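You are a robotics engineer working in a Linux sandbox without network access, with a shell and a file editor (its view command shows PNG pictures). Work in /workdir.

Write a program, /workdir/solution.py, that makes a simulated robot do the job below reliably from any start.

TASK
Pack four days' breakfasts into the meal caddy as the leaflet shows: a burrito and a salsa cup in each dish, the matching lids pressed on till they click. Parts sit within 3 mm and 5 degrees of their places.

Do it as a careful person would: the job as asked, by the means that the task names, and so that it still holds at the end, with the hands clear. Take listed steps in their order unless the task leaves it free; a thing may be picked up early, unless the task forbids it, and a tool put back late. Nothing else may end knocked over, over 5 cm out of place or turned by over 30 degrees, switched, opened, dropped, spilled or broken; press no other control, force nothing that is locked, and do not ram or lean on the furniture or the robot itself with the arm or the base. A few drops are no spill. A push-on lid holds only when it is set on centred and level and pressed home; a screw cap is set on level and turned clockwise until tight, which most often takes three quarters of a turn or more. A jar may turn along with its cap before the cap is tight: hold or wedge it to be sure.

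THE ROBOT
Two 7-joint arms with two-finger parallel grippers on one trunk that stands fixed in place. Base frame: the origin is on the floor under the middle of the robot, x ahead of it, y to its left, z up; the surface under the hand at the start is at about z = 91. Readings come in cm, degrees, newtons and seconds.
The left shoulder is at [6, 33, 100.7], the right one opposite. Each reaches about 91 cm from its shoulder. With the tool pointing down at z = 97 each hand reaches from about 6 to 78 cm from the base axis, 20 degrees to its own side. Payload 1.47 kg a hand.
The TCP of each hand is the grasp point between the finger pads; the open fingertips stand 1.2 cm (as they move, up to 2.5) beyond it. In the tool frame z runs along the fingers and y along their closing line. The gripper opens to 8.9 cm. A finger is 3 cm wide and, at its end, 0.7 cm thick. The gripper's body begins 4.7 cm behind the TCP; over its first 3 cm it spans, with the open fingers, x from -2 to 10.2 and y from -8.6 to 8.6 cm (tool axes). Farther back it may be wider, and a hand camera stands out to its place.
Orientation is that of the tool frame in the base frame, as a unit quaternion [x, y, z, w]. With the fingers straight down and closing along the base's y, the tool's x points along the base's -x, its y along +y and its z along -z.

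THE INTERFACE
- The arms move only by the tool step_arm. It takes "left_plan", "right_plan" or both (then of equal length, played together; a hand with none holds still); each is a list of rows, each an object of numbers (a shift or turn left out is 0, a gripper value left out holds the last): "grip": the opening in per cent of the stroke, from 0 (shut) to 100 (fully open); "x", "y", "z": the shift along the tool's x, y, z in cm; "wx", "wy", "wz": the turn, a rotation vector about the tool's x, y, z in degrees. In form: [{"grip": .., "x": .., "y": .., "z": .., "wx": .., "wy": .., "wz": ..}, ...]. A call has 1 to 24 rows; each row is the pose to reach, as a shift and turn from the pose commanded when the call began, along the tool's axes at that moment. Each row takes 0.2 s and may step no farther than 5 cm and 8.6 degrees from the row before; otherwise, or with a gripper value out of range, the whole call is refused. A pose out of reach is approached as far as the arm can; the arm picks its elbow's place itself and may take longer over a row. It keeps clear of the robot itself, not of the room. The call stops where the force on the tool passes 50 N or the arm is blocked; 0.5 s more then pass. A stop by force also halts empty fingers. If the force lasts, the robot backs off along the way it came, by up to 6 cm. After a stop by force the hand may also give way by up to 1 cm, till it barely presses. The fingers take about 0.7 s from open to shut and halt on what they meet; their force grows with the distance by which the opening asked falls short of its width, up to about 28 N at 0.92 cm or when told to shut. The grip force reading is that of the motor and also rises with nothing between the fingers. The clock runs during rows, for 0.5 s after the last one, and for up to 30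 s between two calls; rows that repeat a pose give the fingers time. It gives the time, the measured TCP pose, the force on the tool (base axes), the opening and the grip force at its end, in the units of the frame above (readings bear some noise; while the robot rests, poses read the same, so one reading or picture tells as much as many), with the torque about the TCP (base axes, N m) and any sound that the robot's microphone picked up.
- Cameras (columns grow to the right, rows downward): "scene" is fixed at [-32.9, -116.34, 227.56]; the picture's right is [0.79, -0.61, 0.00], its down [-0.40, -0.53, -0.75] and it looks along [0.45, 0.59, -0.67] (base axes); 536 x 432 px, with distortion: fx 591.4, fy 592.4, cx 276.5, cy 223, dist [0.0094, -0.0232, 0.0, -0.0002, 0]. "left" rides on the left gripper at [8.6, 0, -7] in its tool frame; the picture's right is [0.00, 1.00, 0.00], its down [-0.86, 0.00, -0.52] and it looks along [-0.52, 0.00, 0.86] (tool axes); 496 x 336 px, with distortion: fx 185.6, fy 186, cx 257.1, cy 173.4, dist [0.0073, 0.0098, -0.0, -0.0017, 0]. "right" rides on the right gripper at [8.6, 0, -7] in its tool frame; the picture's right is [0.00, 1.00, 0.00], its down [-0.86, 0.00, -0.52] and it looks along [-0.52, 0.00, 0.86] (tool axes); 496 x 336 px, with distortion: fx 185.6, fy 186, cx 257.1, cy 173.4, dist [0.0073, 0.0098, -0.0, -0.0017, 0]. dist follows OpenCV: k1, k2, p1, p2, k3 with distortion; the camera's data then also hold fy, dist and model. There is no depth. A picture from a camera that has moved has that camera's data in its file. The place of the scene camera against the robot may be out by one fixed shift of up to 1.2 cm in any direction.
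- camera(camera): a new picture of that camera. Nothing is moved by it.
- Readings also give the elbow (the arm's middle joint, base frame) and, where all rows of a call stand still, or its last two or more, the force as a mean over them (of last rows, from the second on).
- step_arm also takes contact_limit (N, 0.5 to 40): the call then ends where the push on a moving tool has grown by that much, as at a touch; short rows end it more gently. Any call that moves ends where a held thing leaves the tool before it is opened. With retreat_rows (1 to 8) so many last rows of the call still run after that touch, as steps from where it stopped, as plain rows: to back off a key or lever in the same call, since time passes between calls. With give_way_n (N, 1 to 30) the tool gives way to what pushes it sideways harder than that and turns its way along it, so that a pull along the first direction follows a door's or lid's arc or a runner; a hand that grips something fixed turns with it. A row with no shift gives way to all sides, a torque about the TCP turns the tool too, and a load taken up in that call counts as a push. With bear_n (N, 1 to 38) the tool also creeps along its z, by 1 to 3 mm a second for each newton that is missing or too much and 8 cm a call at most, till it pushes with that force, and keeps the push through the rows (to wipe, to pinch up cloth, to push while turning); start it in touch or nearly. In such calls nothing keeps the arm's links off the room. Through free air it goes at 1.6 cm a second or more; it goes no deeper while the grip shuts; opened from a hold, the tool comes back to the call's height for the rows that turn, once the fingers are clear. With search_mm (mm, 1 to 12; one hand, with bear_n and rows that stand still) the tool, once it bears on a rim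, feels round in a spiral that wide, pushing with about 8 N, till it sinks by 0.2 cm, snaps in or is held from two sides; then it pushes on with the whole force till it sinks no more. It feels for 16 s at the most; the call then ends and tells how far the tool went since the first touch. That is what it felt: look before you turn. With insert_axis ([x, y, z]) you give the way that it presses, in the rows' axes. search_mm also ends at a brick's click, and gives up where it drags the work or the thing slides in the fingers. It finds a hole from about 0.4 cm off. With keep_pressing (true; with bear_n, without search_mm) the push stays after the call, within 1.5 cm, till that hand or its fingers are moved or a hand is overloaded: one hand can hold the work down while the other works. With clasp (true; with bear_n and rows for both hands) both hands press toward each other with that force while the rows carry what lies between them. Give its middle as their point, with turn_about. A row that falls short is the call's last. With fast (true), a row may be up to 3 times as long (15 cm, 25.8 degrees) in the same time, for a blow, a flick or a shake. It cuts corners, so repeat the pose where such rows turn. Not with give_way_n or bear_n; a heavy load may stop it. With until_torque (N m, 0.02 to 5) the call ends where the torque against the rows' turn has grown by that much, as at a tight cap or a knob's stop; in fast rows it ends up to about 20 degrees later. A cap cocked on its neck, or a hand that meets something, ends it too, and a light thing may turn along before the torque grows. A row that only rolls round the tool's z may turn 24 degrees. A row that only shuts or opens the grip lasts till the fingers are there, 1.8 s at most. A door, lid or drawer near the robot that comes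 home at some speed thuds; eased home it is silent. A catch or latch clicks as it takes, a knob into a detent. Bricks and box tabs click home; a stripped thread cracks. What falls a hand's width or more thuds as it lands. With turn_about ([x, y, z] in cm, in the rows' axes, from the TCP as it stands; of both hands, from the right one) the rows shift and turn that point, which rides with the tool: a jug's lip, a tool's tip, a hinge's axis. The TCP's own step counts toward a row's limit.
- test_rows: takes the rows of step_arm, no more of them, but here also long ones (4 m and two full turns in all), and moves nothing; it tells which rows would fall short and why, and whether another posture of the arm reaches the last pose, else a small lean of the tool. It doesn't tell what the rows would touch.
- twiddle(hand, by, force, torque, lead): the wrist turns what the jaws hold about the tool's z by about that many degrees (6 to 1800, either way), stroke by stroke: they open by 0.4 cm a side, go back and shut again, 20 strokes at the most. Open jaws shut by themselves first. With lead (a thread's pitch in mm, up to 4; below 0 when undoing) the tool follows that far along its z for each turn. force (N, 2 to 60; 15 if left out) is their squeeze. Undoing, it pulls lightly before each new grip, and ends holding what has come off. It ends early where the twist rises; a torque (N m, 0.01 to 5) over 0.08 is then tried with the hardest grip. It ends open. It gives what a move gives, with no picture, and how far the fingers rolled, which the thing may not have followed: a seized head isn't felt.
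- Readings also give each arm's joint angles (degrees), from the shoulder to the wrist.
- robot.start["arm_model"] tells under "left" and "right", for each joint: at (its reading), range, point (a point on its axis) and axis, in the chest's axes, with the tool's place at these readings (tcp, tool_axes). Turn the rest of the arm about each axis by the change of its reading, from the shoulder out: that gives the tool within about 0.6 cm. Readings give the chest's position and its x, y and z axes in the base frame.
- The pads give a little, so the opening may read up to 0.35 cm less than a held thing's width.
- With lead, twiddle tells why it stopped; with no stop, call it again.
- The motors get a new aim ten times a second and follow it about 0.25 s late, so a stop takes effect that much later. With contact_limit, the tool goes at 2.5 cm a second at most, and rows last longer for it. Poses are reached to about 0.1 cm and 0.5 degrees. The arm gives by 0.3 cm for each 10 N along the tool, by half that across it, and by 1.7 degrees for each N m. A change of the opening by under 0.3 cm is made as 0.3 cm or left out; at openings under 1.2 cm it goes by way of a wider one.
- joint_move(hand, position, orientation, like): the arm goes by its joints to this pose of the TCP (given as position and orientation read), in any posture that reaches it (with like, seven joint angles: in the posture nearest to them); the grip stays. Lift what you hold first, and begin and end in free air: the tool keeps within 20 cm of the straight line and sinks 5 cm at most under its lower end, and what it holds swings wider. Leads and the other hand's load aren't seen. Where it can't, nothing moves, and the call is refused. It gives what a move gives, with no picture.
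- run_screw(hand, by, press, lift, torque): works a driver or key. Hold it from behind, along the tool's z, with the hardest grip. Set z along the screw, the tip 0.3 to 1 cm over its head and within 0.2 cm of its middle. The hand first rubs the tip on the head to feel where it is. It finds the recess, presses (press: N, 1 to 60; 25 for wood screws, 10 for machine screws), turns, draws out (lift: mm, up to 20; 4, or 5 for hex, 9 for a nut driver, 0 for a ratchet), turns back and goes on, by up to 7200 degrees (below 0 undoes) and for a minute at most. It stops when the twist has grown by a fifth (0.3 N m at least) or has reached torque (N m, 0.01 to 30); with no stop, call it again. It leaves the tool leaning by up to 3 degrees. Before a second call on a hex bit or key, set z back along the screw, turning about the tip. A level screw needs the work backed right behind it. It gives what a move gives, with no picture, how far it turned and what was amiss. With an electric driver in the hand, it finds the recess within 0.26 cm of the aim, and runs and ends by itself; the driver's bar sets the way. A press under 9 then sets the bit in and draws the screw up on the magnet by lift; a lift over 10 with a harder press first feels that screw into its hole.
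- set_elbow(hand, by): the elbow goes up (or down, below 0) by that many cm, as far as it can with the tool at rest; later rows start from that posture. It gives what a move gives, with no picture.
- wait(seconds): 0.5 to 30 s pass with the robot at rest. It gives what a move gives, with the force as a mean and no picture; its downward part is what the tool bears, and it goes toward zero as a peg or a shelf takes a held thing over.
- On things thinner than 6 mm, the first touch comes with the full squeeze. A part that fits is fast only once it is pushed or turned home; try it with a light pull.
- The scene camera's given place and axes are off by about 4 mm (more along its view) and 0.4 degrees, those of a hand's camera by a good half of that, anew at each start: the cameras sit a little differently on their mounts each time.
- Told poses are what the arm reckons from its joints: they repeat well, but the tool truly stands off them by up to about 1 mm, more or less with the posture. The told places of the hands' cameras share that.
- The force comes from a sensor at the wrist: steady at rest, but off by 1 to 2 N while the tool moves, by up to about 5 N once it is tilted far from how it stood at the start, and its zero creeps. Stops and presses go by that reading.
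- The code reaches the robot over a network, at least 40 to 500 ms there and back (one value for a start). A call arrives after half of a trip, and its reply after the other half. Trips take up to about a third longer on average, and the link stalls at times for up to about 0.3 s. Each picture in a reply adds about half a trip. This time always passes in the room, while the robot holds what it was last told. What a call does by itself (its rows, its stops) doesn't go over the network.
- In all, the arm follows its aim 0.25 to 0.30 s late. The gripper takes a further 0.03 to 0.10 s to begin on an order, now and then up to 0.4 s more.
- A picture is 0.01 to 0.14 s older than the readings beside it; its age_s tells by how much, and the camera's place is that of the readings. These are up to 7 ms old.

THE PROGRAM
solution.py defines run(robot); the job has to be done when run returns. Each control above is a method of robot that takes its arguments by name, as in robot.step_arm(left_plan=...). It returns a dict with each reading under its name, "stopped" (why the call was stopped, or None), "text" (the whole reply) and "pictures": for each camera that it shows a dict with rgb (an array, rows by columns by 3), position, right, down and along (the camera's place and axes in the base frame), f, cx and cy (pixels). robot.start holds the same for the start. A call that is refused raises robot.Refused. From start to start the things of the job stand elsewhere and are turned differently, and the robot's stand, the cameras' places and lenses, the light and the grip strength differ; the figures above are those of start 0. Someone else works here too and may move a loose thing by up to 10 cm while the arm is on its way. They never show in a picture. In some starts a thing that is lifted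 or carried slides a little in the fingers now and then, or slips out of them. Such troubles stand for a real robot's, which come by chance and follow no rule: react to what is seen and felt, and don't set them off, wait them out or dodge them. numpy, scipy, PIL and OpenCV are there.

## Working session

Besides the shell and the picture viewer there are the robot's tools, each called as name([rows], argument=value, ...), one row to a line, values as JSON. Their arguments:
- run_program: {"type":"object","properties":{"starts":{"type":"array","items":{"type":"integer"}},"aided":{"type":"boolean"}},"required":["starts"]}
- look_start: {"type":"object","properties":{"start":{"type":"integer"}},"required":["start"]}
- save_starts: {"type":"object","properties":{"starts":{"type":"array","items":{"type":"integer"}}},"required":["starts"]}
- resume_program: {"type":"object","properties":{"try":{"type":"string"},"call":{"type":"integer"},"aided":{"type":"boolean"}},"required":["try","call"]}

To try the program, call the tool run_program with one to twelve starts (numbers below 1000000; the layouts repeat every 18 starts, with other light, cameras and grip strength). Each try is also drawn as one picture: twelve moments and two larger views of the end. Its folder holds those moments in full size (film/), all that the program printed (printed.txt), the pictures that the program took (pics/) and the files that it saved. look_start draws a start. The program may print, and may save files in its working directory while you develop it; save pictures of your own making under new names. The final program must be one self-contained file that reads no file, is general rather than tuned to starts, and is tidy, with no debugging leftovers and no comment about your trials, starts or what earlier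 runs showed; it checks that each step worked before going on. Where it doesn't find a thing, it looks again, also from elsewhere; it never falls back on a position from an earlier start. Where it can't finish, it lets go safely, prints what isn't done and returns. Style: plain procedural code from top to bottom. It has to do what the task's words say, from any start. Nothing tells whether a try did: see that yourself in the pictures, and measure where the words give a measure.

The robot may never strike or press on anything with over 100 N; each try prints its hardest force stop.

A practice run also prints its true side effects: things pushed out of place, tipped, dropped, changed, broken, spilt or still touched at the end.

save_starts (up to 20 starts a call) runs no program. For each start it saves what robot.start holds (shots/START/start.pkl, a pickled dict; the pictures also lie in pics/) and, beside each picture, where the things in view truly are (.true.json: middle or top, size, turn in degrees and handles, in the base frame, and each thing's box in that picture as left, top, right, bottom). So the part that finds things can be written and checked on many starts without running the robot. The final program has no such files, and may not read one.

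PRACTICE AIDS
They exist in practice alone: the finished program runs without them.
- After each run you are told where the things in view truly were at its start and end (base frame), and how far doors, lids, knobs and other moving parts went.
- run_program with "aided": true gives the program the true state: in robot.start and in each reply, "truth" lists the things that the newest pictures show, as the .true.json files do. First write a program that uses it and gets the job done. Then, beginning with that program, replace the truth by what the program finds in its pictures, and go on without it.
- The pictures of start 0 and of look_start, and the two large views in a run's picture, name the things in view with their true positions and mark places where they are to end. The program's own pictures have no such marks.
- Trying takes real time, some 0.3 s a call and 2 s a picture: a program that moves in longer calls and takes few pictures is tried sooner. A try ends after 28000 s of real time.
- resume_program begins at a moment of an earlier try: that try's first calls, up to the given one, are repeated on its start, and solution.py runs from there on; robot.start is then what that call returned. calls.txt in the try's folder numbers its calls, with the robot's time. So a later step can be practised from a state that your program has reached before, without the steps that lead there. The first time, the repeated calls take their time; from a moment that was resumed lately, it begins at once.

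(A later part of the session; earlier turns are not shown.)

View /workdir/runs/002_start10/pics/000_scene.png

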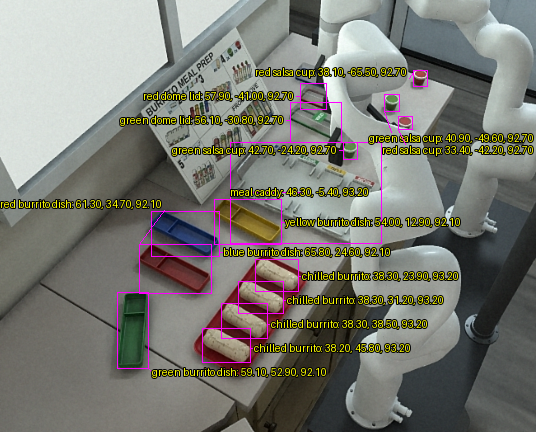

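```bash
cd /workdir && ls -R runs | head -30; cat > tmp/truth.py <<'E'
import json,pickle,glob
def truth(i):
    th={}
    for c in ['scene','left','right']:
        for t in json.load(open(f'/workdir/shots/{i}/pics/000_{c}.true.json'))['things']:
            th[(t['name'],tuple(t['centre']))]=t
    return [th[k] for k in sorted(th)]
E
python3 -c "
import sys; sys.path.insert(0,'tmp')
from truth import *
import cv2, numpy as np
col={'red':(0,0,220),'green':(0,160,0),'blue':(220,60,0),'yellow':(0,200,230)}
tiles=[]
for i in range(18):
    im=np.full((300,540,3),255,np.uint8)
    P=lambda x,y:(int(270-y*3.2),int(320-x*3.2))
    for x in range(20,100,10): cv2.line(im,P(x,90),P(x,-90),(230,230,230))
    for y in range(-80,90,10): cv2.line(im,P(0,y),P(100,y),(230,230,230) if y else (180,180,180))
    for t in truth(i):
        c=col.get(t['name'].split()[0],(90,90,90))
        a=np.radians(t['yaw']);R=np.array([[np.cos(a),-np.sin(a)],[np.sin(a),np.cos(a)]])
        s=np.array(t['size'][:2])/2
        pts=[P(*(np.array(t['centre'][:2])+R@(s*k))) for k in [(1,1),(1,-1),(-1,-1),(-1,1)]]
        cv2.polylines(im,[np.array(pts)],True,c,2 if 'dish' in t['name'] else 1)
        cv2.line(im,P(*t['centre'][:2]),P(*(np.array(t['centre'][:2])+R@(s*(0,1)))),c)
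    cv2.putText(im,str(i),(5,20),0,.7,(0,0,0),2); cv2.rectangle(im,(0,0),(539,299),(0,0,0))
    tiles.append(im)
cv2.imwrite('tmp/layouts.png',np.vstack([np.hstack(tiles[r*3:r*3+3]) for r in range(6)]))
"
```

```text
runs:
002_start10

runs/002_start10:
pics

runs/002_start10/pics:
000_left.json
000_left.png
000_right.json
000_right.png
000_scene.json
000_scene.png
```

View /workdir/tmp/layouts.png

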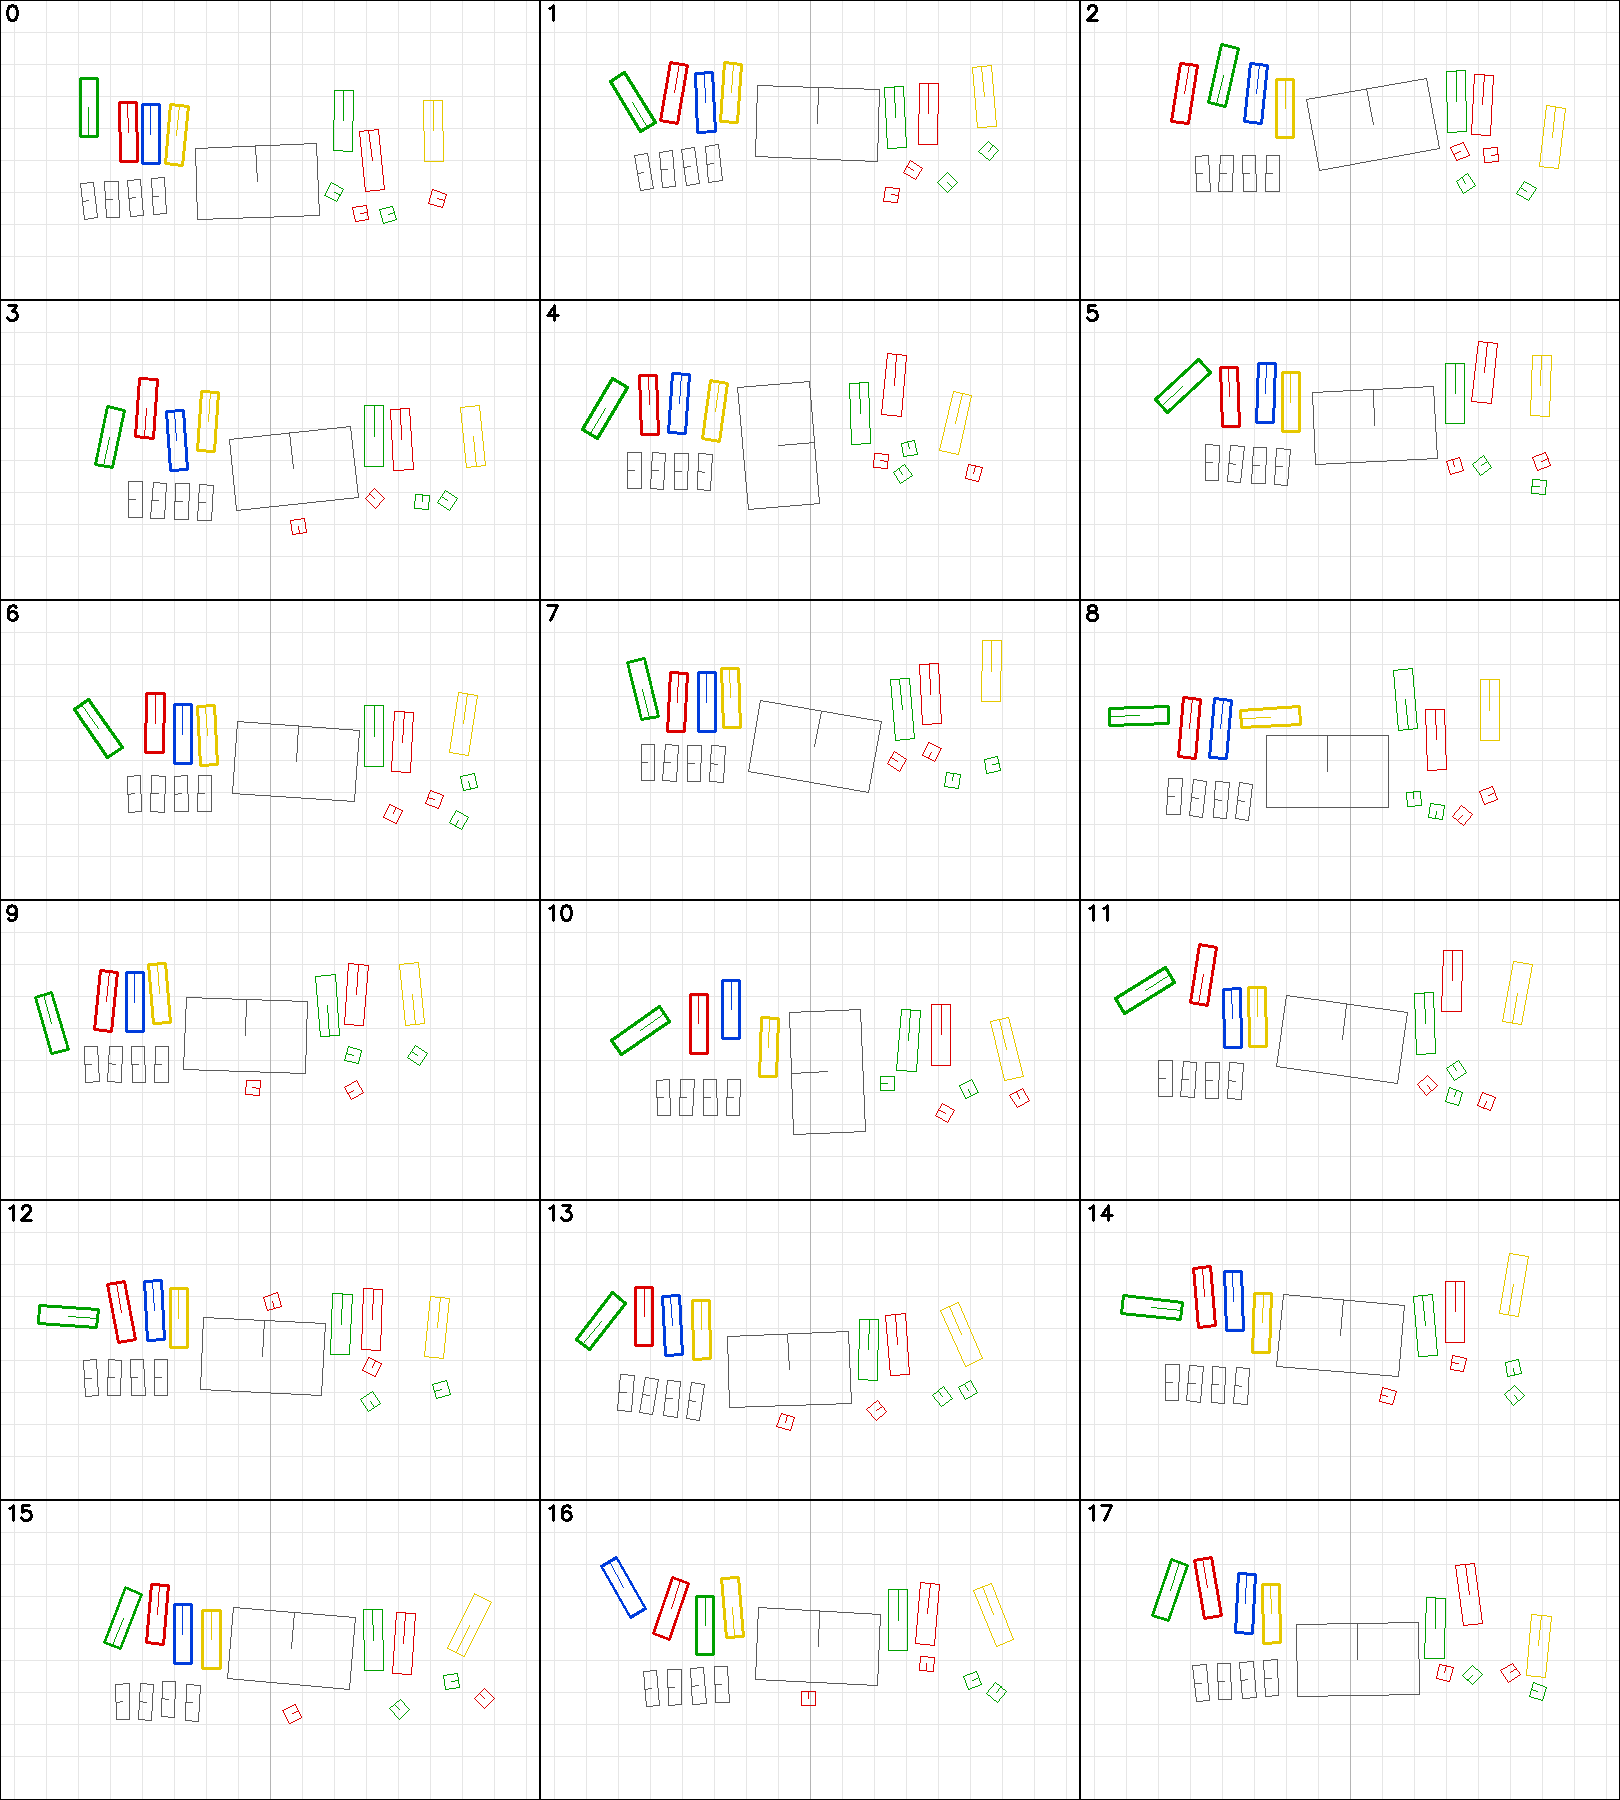

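```bash
cd /workdir && cat > tmp/cam.py <<'E'
import numpy as np, cv2, pickle, json
def project(p, P):
    P=np.asarray(P,float); d=P-p['position']
    z=d@p['along']; x=(d@p['right'])/z; y=(d@p['down'])/z
    k1,k2,p1,p2,k3=p['dist']; r2=x*x+y*y; s=1+k1*r2+k2*r2*r2+k3*r2**3
    xd=x*s+2*p1*x*y+p2*(r2+2*x*x); yd=y*s+p1*(r2+2*y*y)+2*p2*x*y
    uv=np.stack([p['f']*xd+p['cx'],p['fy']*yd+p['cy']],-1)
    uv[(z<=0.1)|(r2>4)]=-1000
    return uv
def ray(p,uv):
    K=np.array([[p['f'],0,p['cx']],[0,p['fy'],p['cy']],[0,0,1]])
    n=cv2.undistortPoints(np.asarray(uv,float).reshape(-1,1,2),K,np.array(p['dist'],float)).reshape(-1,2)
    return n[:,:1]*p['right']+n[:,1:]*p['down']+p['along']
def back(p,uv,z):
    r=ray(p,uv); return p['position']+r*((z-p['position'][2])/r[:,2:])
def plane(p,o,ex,ey,w,h,res):
    u,v=np.meshgrid(np.arange(w)*res,np.arange(h)*res)
    P=np.array(o)+u[...,None]*np.array(ex)+v[...,None]*np.array(ey)
    uv=project(p,P).astype(np.float32)
    return cv2.remap(p['rgb'],uv[...,0],uv[...,1],cv2.INTER_CUBIC)
def top(p,z=91,x0=20,x1=100,y0=-80,y1=80,res=.2):
    return plane(p,[x1,y1,z],[0,-1,0],[-1,0,0],int((y1-y0)/res),int((x1-x0)/res),res)
def load(path):
    d=json.load(open(path[:-4]+'.json'))
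    for k in('position','right','down','along','dist'): d[k]=np.array(d[k],float)
    d['rgb']=cv2.imread(path)[...,::-1].copy(); return d
def save(n,im): cv2.imwrite(n,np.ascontiguousarray(im[...,::-1]) if im.ndim==3 else im)
def start(i): return pickle.load(open(f'/workdir/shots/{i}/start.pkl','rb'))
E
python3 -c "
import sys; sys.path.insert(0,'tmp')
from cam import *
s=start(0)
ims=[top(s['pictures'][c]) for c in ('scene','left','right')]
for im in ims:
    for x in range(20,100,10): cv2.line(im,(0,(100-x)*5),(10,(100-x)*5),(255,0,255)); cv2.putText(im,str(x),(12,(100-x)*5+4),0,.4,(255,0,255))
    for y in range(-70,80,10): cv2.line(im,((80-y)*5,0),((80-y)*5,10),(255,0,255)); cv2.putText(im,str(y),((80-y)*5-8,22),0,.4,(255,0,255))
save('tmp/a.png',np.vstack(ims))
s=start(13); save('tmp/b.png',cv2.resize(s['pictures']['scene']['rgb'][0:270,100:400],None,fx=4,fy=4,interpolation=cv2.INTER_CUBIC))
"
```

```text
(no output)
```

View /workdir/tmp/a.png

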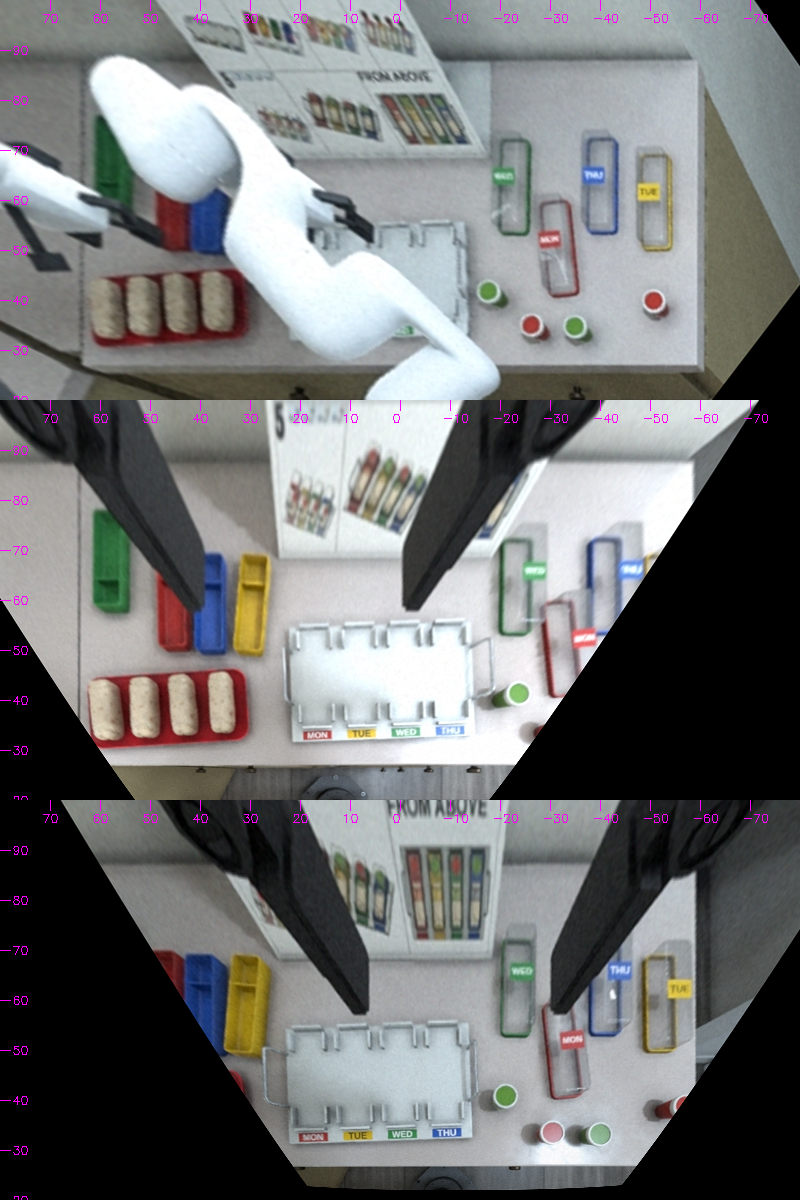

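View /workdir/tmp/b.png

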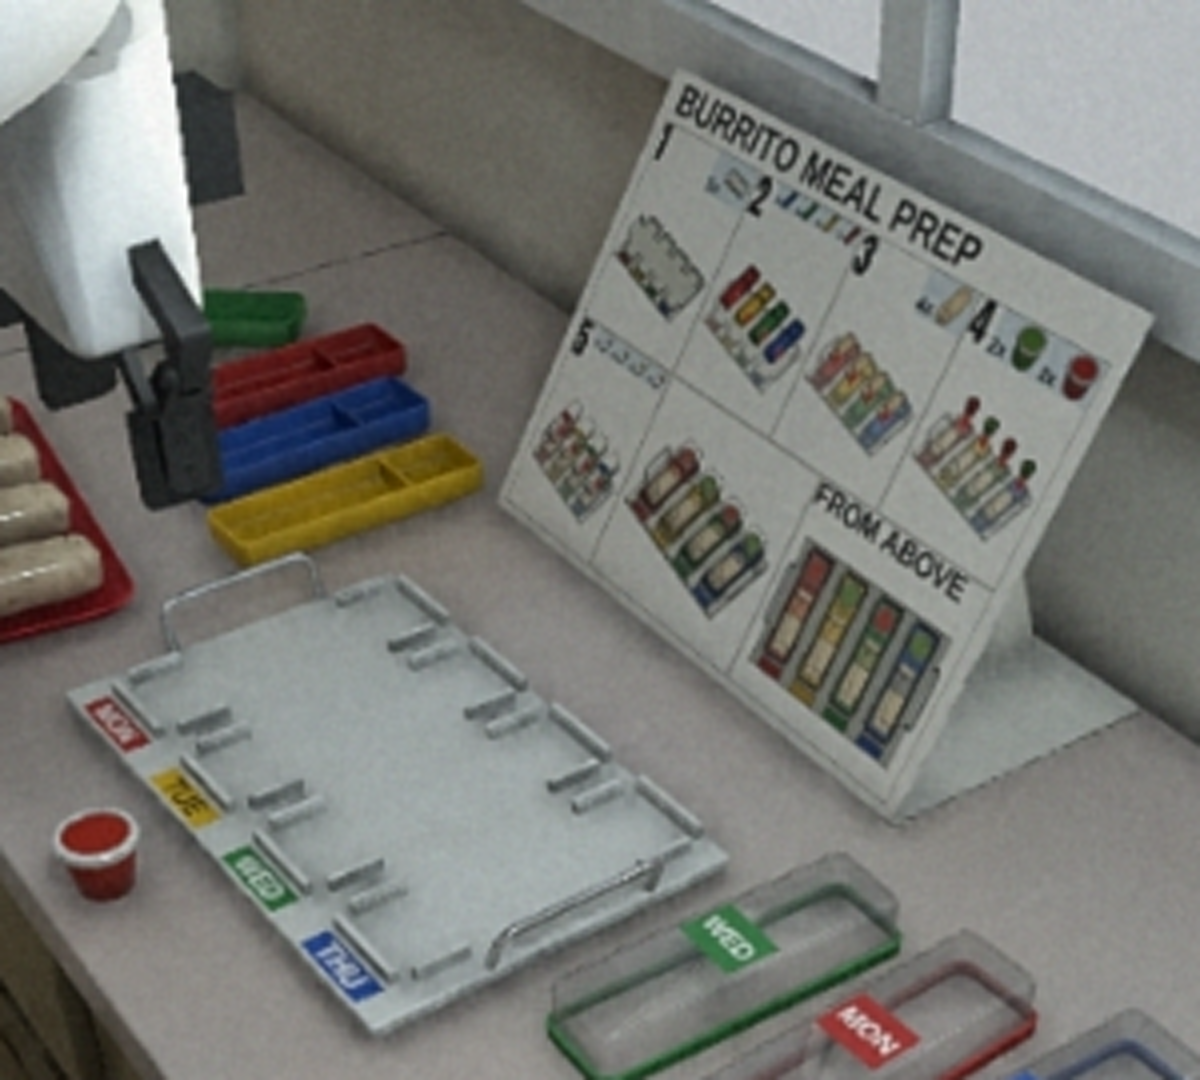

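```bash
cd /workdir && cat > tmp/lib0.py <<'E'
import numpy as np, time, pickle
from scipy.spatial.transform import Rotation as Rot
S={}
DOWN=np.diag([-1.,1.,-1.])
def ori(yaw=0,pitch=0):
    return Rot.from_euler('z',yaw,degrees=True).as_matrix()@Rot.from_euler('y',-pitch,degrees=True).as_matrix()@DOWN
def pose(h):
    r=S['r']; return np.array(r[h+'_position']),Rot.from_quat(r[h+'_orientation']).as_matrix()
def rows_to(h,wps,grip=None,step=4.5,turn=8):
    p0,R0=pose(h); rows=[]; p,R=p0,R0
    for q,Q in wps:
        q=np.array(q,float); w=Rot.from_matrix(R.T@Q).as_rotvec()
        n=int(max(1,np.ceil(np.linalg.norm(q-p)/step),np.ceil(np.degrees(np.linalg.norm(w))/turn)))
        for i in range(1,n+1):
            pi=p+(q-p)*i/n; Ri=R@Rot.from_rotvec(w*i/n).as_matrix()
            d=R0.T@(pi-p0); v=Rot.from_matrix(R0.T@Ri).as_rotvec(degrees=True)
            row=dict(zip(('x','y','z','wx','wy','wz'),map(float,(*d,*v))))
            if grip is not None: row['grip']=grip
            rows.append(row)
        p,R=q,Q
    return rows
def go(h,p,R=None,grip=None,step=4.5,**kw):
    if R is None: R=pose(h)[1]
    while True:
        rows=rows_to(h,[(p,R)],grip,step)
        t=time.time()
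        S['r']=r=S['robot'].step_arm(**{h+'_plan':rows[:24]},**kw)
        if len(rows)<=24 or r['stopped']: break
    q,Q=pose(h)
    print(h,'go',np.round(p,2),'err',np.round(q-p,2),np.round(Rot.from_matrix(Q@R.T).as_rotvec(degrees=True),2),'F',r[h+'_wrist_force'],'gap',r[h+'_finger_gap'],r[h+'_grip_force'],'stop',r['stopped'],'t',r['time_s'],list(r['pictures']),'%.1f'%(time.time()-t))
    return r
def snap(h):
    r=S['robot'].camera(camera=h); return r
E
cat tmp/lib0.py - > solution.py <<'E'
def run(robot):
    S['robot']=robot; S['r']=robot.start
    r=go('left',[36,45,120],ori())
    print(r['text']); print(r.keys())
    r=go('right',[50,3,125],ori(0,35))
    r=snap('right'); print(r['text']); print(r.keys())
    for y in (16,3,-10):
        go('right',[68,y,124],ori(0,50)); snap('right')
    for y in (-10,3,16):
        go('right',[62,y,110],ori(0,50)); snap('right')
    go('right',[50,4,112],ori(0,0)); snap('right')
    go('right',[40,4,110],ori(0,-20)); snap('right')
    go('right',[45,8,100],ori(0,0)); snap('right')
    go('right',[55,8,100],ori(0,0)); snap('right')
    go('right',[50,-32,108],ori(0,0)); snap('right')
    go('right',[50,-32,100],ori(6,0)); snap('right')
    go('right',[40,-20,100],ori(0,0)); snap('right')
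    go('right',[40,-35,115],ori(0,0)); snap('right')
    go('left',[58,37,108],ori(0,0)); snap('left')
    go('left',[58,37,99],ori(0,0)); snap('left')
    go('left',[42,42,102],ori(0,0)); snap('left')
    snap('scene')
E
```

```text
(no output)
```

run_program(starts=[0], aided=true)

```text
start 0: the program ran to its end; ended at 43 s after 38 calls; force stops 0; side effects: none; picture: runs/003_start0/film.png
truly, at the start (base frame, cm): meal caddy middle [43.2, 4.0, 93.2], turned -88.0 degrees; red burrito dish middle [58.7, 44.3, 92.1], turned -89.0 degrees; yellow burrito dish middle [57.8, 29.1, 92.1], turned -95.0 degrees; green burrito dish middle [66.4, 56.6, 92.1], turned 90.0 degrees; blue burrito dish middle [58.0, 37.2, 92.1], turned -90.0 degrees; chilled burrito middle [37.3, 56.6, 93.2], turned 6.0 degrees; chilled burrito middle [37.7, 49.3, 93.2], turned 2.0 degrees; chilled burrito middle [38.2, 42.0, 93.2], turned 5.0 degrees; chilled burrito middle [38.7, 34.7, 93.2], turned 3.0 degrees; red salsa cup middle [33.3, -28.4, 92.7], turned -171.0 degrees; green salsa cup middle [32.9, -36.9, 92.7], turned -164.0 degrees; red salsa cup middle [37.9, -52.3, 92.7], turned 163.0 degrees; green salsa cup middle [39.9, -20.0, 92.7], turned 151.0 degrees; red dome lid middle [49.9, -31.9, 92.7], turned -84.0 degrees; yellow dome lid middle [59.1, -51.2, 92.7], turned -89.0 degrees; green dome lid middle [62.3, -22.9, 92.7], turned -91.0 degrees
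truly, at the end (base frame, cm): meal caddy middle [43.2, 4.0, 93.2], turned -88.0 degrees; red burrito dish middle [58.7, 44.3, 92.1], turned -89.0 degrees; yellow burrito dish middle [57.8, 29.1, 92.1], turned -95.0 degrees; green burrito dish middle [66.4, 56.6, 92.1], turned 90.0 degrees; blue burrito dish middle [58.0, 37.2, 92.1], turned -90.0 degrees; chilled burrito middle [37.3, 56.6, 93.2], turned 6.0 degrees; chilled burrito middle [37.7, 49.3, 93.2], turned 2.0 degrees; chilled burrito middle [38.2, 42.0, 93.2], turned 5.0 degrees; chilled burrito middle [38.7, 34.7, 93.2], turned 3.0 degrees; red salsa cup middle [33.3, -28.4, 92.7], turned -171.0 degrees; green salsa cup middle [32.9, -36.9, 92.7], turned -164.0 degrees; red salsa cup middle [37.9, -52.3, 92.7], turned 163.0 degrees; green salsa cup middle [39.9, -20.0, 92.7], turned 151.0 degrees; red dome lid middle [49.9, -31.9, 92.7], turned -84.0 degrees; yellow dome lid middle [59.1, -51.2, 92.7], turned -89.0 degrees; green dome lid middle [62.3, -22.9, 92.7], turned -91.0 degrees
osition', 'right_orientation', 'right_wrist_force', 'right_torque', 'right_finger_gap', 'right_grip_force', 'right_joint angles', 'right_elbow', "left joints allow a turn about the tool's z of", 'chest position', 'chest axes', 'truth', 'pictures'])
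right go [ 50   3 125] err [-0.05  0.03  0.01] [-0.14  0.31  0.07] F [0.2, -0.1, 0.2] gap 8.88 0.0 stop None t 3.7 [] 1.7
taken
dict_keys(['stopped', 'text', 'taken', 'truth', 'pictures'])
right go [ 68  16 124] err [-5.07 -3.61  0.25] [-0.05  3.84  0.1 ] F [0.0, 0.4, -0.3] gap 8.88 0.1 stop None t 6.0 [] 1.5
right go [ 68   3 124] err [-0.06 -0.02  0.  ] [ 0.1   0.1  -0.21] F [0.1, 0.3, -0.2] gap 8.88 0.1 stop None t 8.0 [] 1.6
right go [ 68 -10 124] err [ 0.02 -0.05  0.03] [0.1  0.1  0.05] F [-0.3, 0.1, 0.2] gap 8.88 0.2 stop None t 9.9 [] 1.6
right go [ 62 -10 110] err [ 0.04  0.01 -0.04] [0.06 0.1  0.15] F [0.3, 0.4, -0.5] gap 8.88 0.1 stop None t 12.1 [] 1.5
right go [ 62   3 110] err [ 0.1  -0.09  0.01] [-0.16 -0.16 -0.2 ] F [0.4, 0.3, 0.1] gap 8.88 0.0 stop None t 14.7 [] 1.5
right go [ 62  16 110] err [-0.09 -0.04  0.06] [0.  0.1 0. ] F [0.0, 0.1, -0.1] gap 8.88 0.2 stop None t 17.2 [] 1.7
right go [ 50   4 112] err [ 0.02  0.1  -0.09] [ 0.11 -0.34  0.34] F [-0.2, 0.2, 0.0] gap 8.88 0.0 stop None t 20.6 [] 2.6
right go [ 40   4 110] err [ 0.03  0.06 -0.09] [-0.15  0.28 -0.21] F [0.3, 0.1, -0.1] gap 8.88 0.0 stop None t 22.6 [] 1.6
right go [ 45   8 100] err [ 0.04 -0.03  0.16] [-0.23  0.23  0.23] F [0.1, -0.2, 0.4] gap 8.88 0.2 stop None t 24.4 [] 1.1
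right go [ 55   8 100] err [-0.04 -0.01 -0.03] [ 0.34 -0.23 -0.11] F [0.0, 0.4, 0.5] gap 8.88 0.1 stop None t 26.1 [] 1.6
right go [ 50 -32 108] err [-0.07 -0.01  0.02] [ 0.   -0.11 -0.11] F [0.0, 0.0, 0.0] gap 8.88 0.1 stop None t 29.6 [] 2.6
right go [ 50 -32 100] err [-0.01 -0.02  0.13] [-0.13  0.22  0.19] F [0.0, -0.1, 0.2] gap 8.88 0.0 stop None t 31.9 [] 2.0
right go [ 40 -20 100] err [-0.02  0.   -0.05] [-0.11  0.   -0.11] F [0.1, 0.2, 0.2] gap 8.88 0.0 stop None t 33.9 [] 1.6
right go [ 40 -35 115] err [ 0.02 -0.04 -0.07] [ 0.34 -0.34  0.  ] F [0.2, 0.0, 0.2] gap 8.88 0.0 stop None t 36.0 [] 1.6
left go [ 58  37 108] err [-0.04 -0.04  0.02] [0.11 0.23 0.23] F [0.0, 0.0, 0.0] gap 8.88 0.0 stop None t 38.5 [] 2.1
left go [58 37 99] err [ 0.05  0.04 -0.01] [-0.11 -0.11 -0.34] F [0.0, 0.1, -0.5] gap 8.88 0.0 stop None t 40.2 [] 1.0
left go [ 42  42 102] err [ 0.02 -0.07 -0.01] [-0.11 -0.23  0.11] F [0.0, -0.1, -0.4] gap 8.88 0.0 stop None t 42.3 [] 1.8
```

```bash
cd /workdir; ls runs/003_start0 runs/003_start0/*/ ; head -30 runs/003_start0/printed.txt | cut -c1-400; head -5 runs/003_start0/calls.txt | cut -c1-300
```

```text
runs/003_start0:
calls.txt
film
film.png
pics
printed.txt
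solution.py

runs/003_start0/film/:
00_0s.png
01_6s.png
02_12s.png
03_12s.png
04_17s.png
05_23s.png
06_30s.png
07_36s.png
08_42s.png
09_42s.png
10_43s.png
11_43s.png

runs/003_start0/pics/:
000_left.json
000_left.png
000_right.json
000_right.png
000_scene.json
000_scene.png
003_right.json
003_right.png
006_right.json
006_right.png
008_right.json
008_right.png
010_right.json
010_right.png
013_right.json
013_right.png
015_right.json
015_right.png
018_right.json
018_right.png
020_right.json
020_right.png
023_right.json
023_right.png
025_right.json
025_right.png
027_right.json
027_right.png
030_right.json
030_right.png
032_right.json
032_right.png
034_right.json
034_right.png
037_right.json
037_right.png
039_left.json
039_left.png
041_left.json
041_left.png
044_left.json
044_left.png
045_scene.json
045_scene.png
left go [ 36  45 120] err [-0.1  -0.02 -0.01] [-0.23  0.11  0.  ] F [0.0, -0.5, -0.5] gap 8.88 0.1 stop None t 1.9 [] 1.9
time_s: 1.9
left_position: [35.9, 44.98, 119.99]
left_orientation: [0.0, 1.0, -0.002, -0.001]
left_wrist_force: [0.0, -0.5, -0.5]
left_torque: [0.05, 0.01, 0.0]
left_finger_gap: 8.88
left_grip_force: 0.1
left_joint angles: [61.9, -45.8, -41.4, 98.4, -31.4, 115.5, -164.4]
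left_elbow: [0.49, 50.71, 123.99]
right_position: [37.36, -11.79, 116.97]
right_orientation: [0.001, 1.0, 0.0, 0.0]
right_wrist_force: [-0.3, -0.1, 0.4]
right_torque: [0.0, -0.03, 0.0]
right_finger_gap: 8.88
right_grip_force: 0.0
right_joint angles: [54.0, -16.6, -15.6, 99.7, -4.5, 96.3, -141.4]
right_elbow: [5.1, -36.69, 130.2]
left joints allow a turn about the tool's z of: [50.0, -360.0]
chest position: [-0.01, -0.03, 100.71]
chest axes: [[1.0, 0.0, 0.0001], [0.0, 1.0, 0.0002], [-0.0001, -0.0002, 1.0]]
dict_keys(['stopped', 'text', 'time_s', 'left_position', 'left_orientation', 'left_wrist_force', 'left_torque', 'left_finger_gap', 'left_grip_force', 'left_joint angles', 'left_elbow', 'right_position', 'right_orientation', 'right_wrist_force', 'right_torque', 'right_finger_gap', 'right_grip_force', 'right_joint angles', 'right_elbow', "left joints allow a turn about the tool's z of", 'chest posit
right go [ 50   3 125] err [-0.05  0.03  0.01] [-0.14  0.31  0.07] F [0.2, -0.1, 0.2] gap 8.88 0.0 stop None t 3.7 [] 1.7
taken
dict_keys(['stopped', 'text', 'taken', 'truth', 'pictures'])
right go [ 68  16 124] err [-5.07 -3.61  0.25] [-0.05  3.84  0.1 ] F [0.0, 0.4, -0.3] gap 8.88 0.1 stop None t 6.0 [] 1.5
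right go [ 68   3 124] err [-0.06 -0.02  0.  ] [ 0.1   0.1  -0.21] F [0.1, 0.3, -0.2] gap 8.88 0.1 stop None t 8.0 [] 1.6
right go [ 68 -10 124] err [ 0.02 -0.05  0.03] [0.1  0.1  0.05] F [-0.3, 0.1, 0.2] gap 8.88 0.2 stop None t 9.9 [] 1.6
right go [ 62 -10 110] err [ 0.04  0.01 -0.04] [0.06 0.1  0.15] F [0.3, 0.4, -0.5] gap 8.88 0.1 stop None t 12.1 [] 1.5
right go [ 62   3 110] err [ 0.1  -0.09  0.01] [-0.16 -0.16 -0.2 ] F [0.4, 0.3, 0.1] gap 8.88 0.0 stop None t 14.7 [] 1.5
1 1.9 s step_arm
2 3.7 s step_arm
3 3.9 s camera
4 6.0 s step_arm
5 6.2 s camera
```

```bash
cd /workdir && python3 -c "
import sys; sys.path.insert(0,'tmp')
from cam import *
d='runs/003_start0/pics/'
ims=[cv2.resize(load(d+n+'_right.png')['rgb'][::-1,::-1],None,fx=1.3,fy=1.3,interpolation=cv2.INTER_CUBIC) for n in ('006','008','010','018','015','013')]
save('tmp/a.png',np.vstack([np.hstack(ims[:3]),np.hstack(ims[3:])]))
"
```

```text
(no output)
```

View /workdir/tmp/a.png

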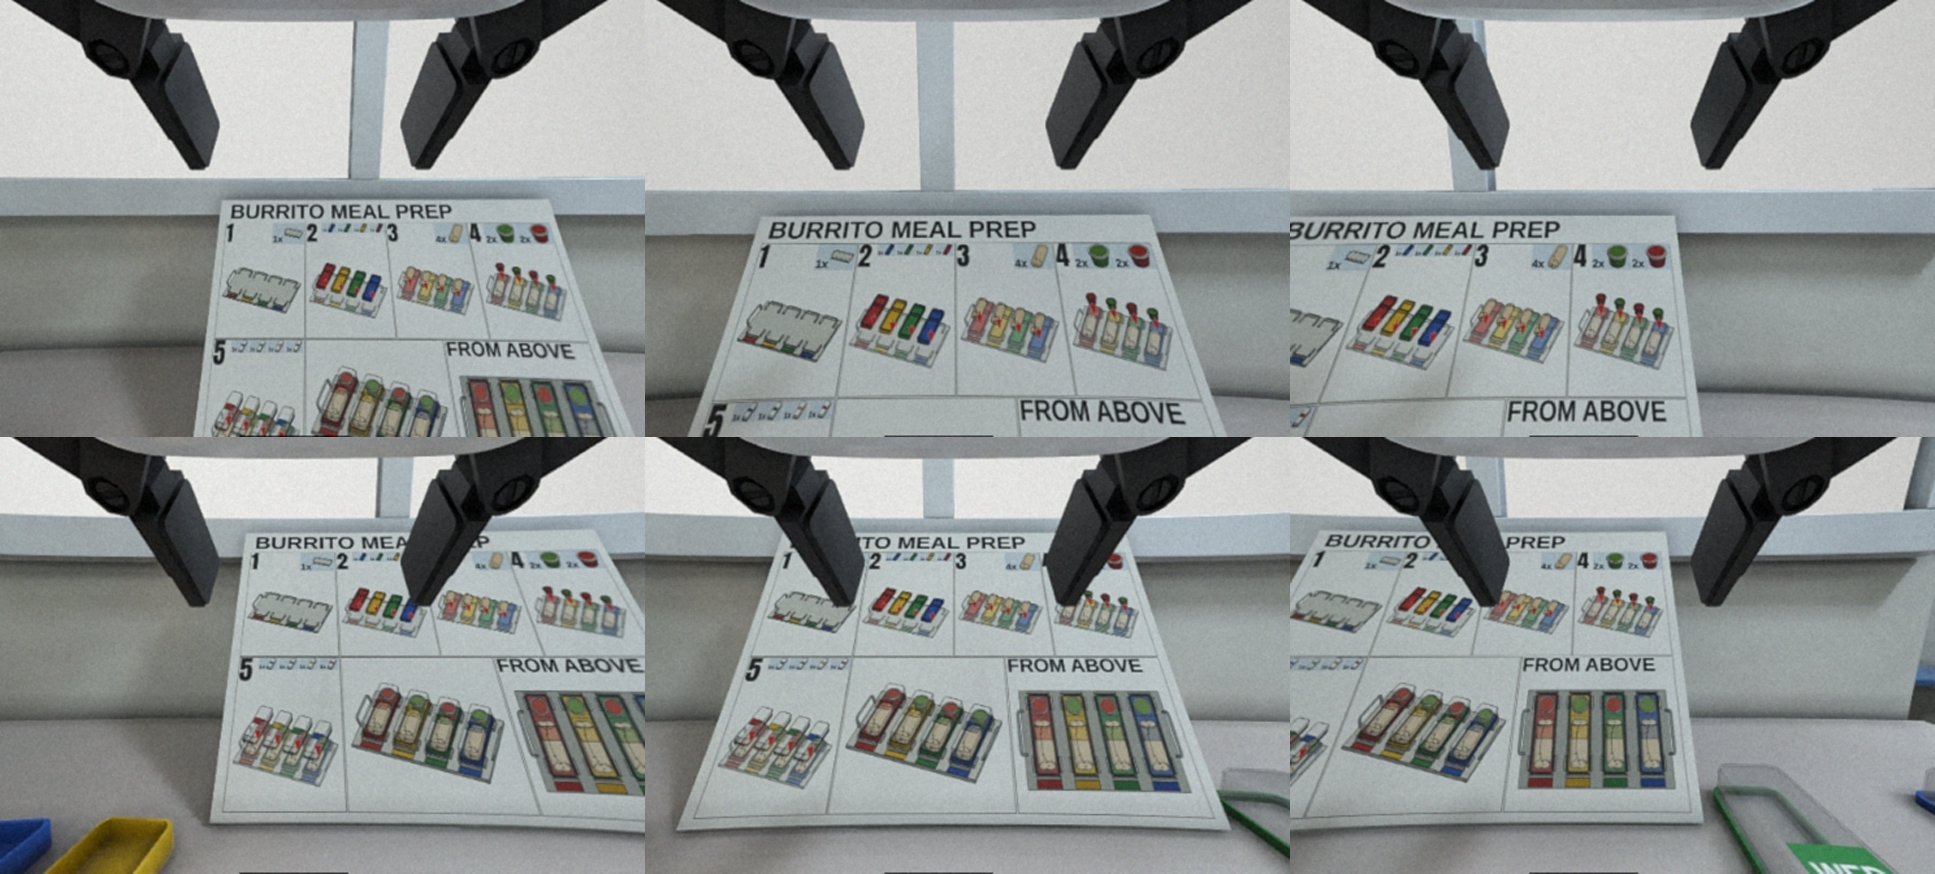

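```bash
cd /workdir && python3 -c "
import sys; sys.path.insert(0,'tmp')
from cam import *
d='runs/003_start0/pics/'
a=load(d+'013_right.png')['rgb'][::-1,::-1][165:290,30:320]
save('tmp/a.png',cv2.resize(a,None,fx=5,fy=5,interpolation=cv2.INTER_CUBIC))
ims=[cv2.resize(load(d+n+'.png')['rgb'][::-1,::-1],None,fx=1.3,fy=1.3,interpolation=cv2.INTER_CUBIC) for n in ('020_right','023_right','027_right','030_right','032_right','034_right','039_left','041_left','044_left')]
save('tmp/b.png',np.vstack([np.hstack(ims[:3]),np.hstack(ims[3:6]),np.hstack(ims[6:])]))
"
```

```text
(no output)
```

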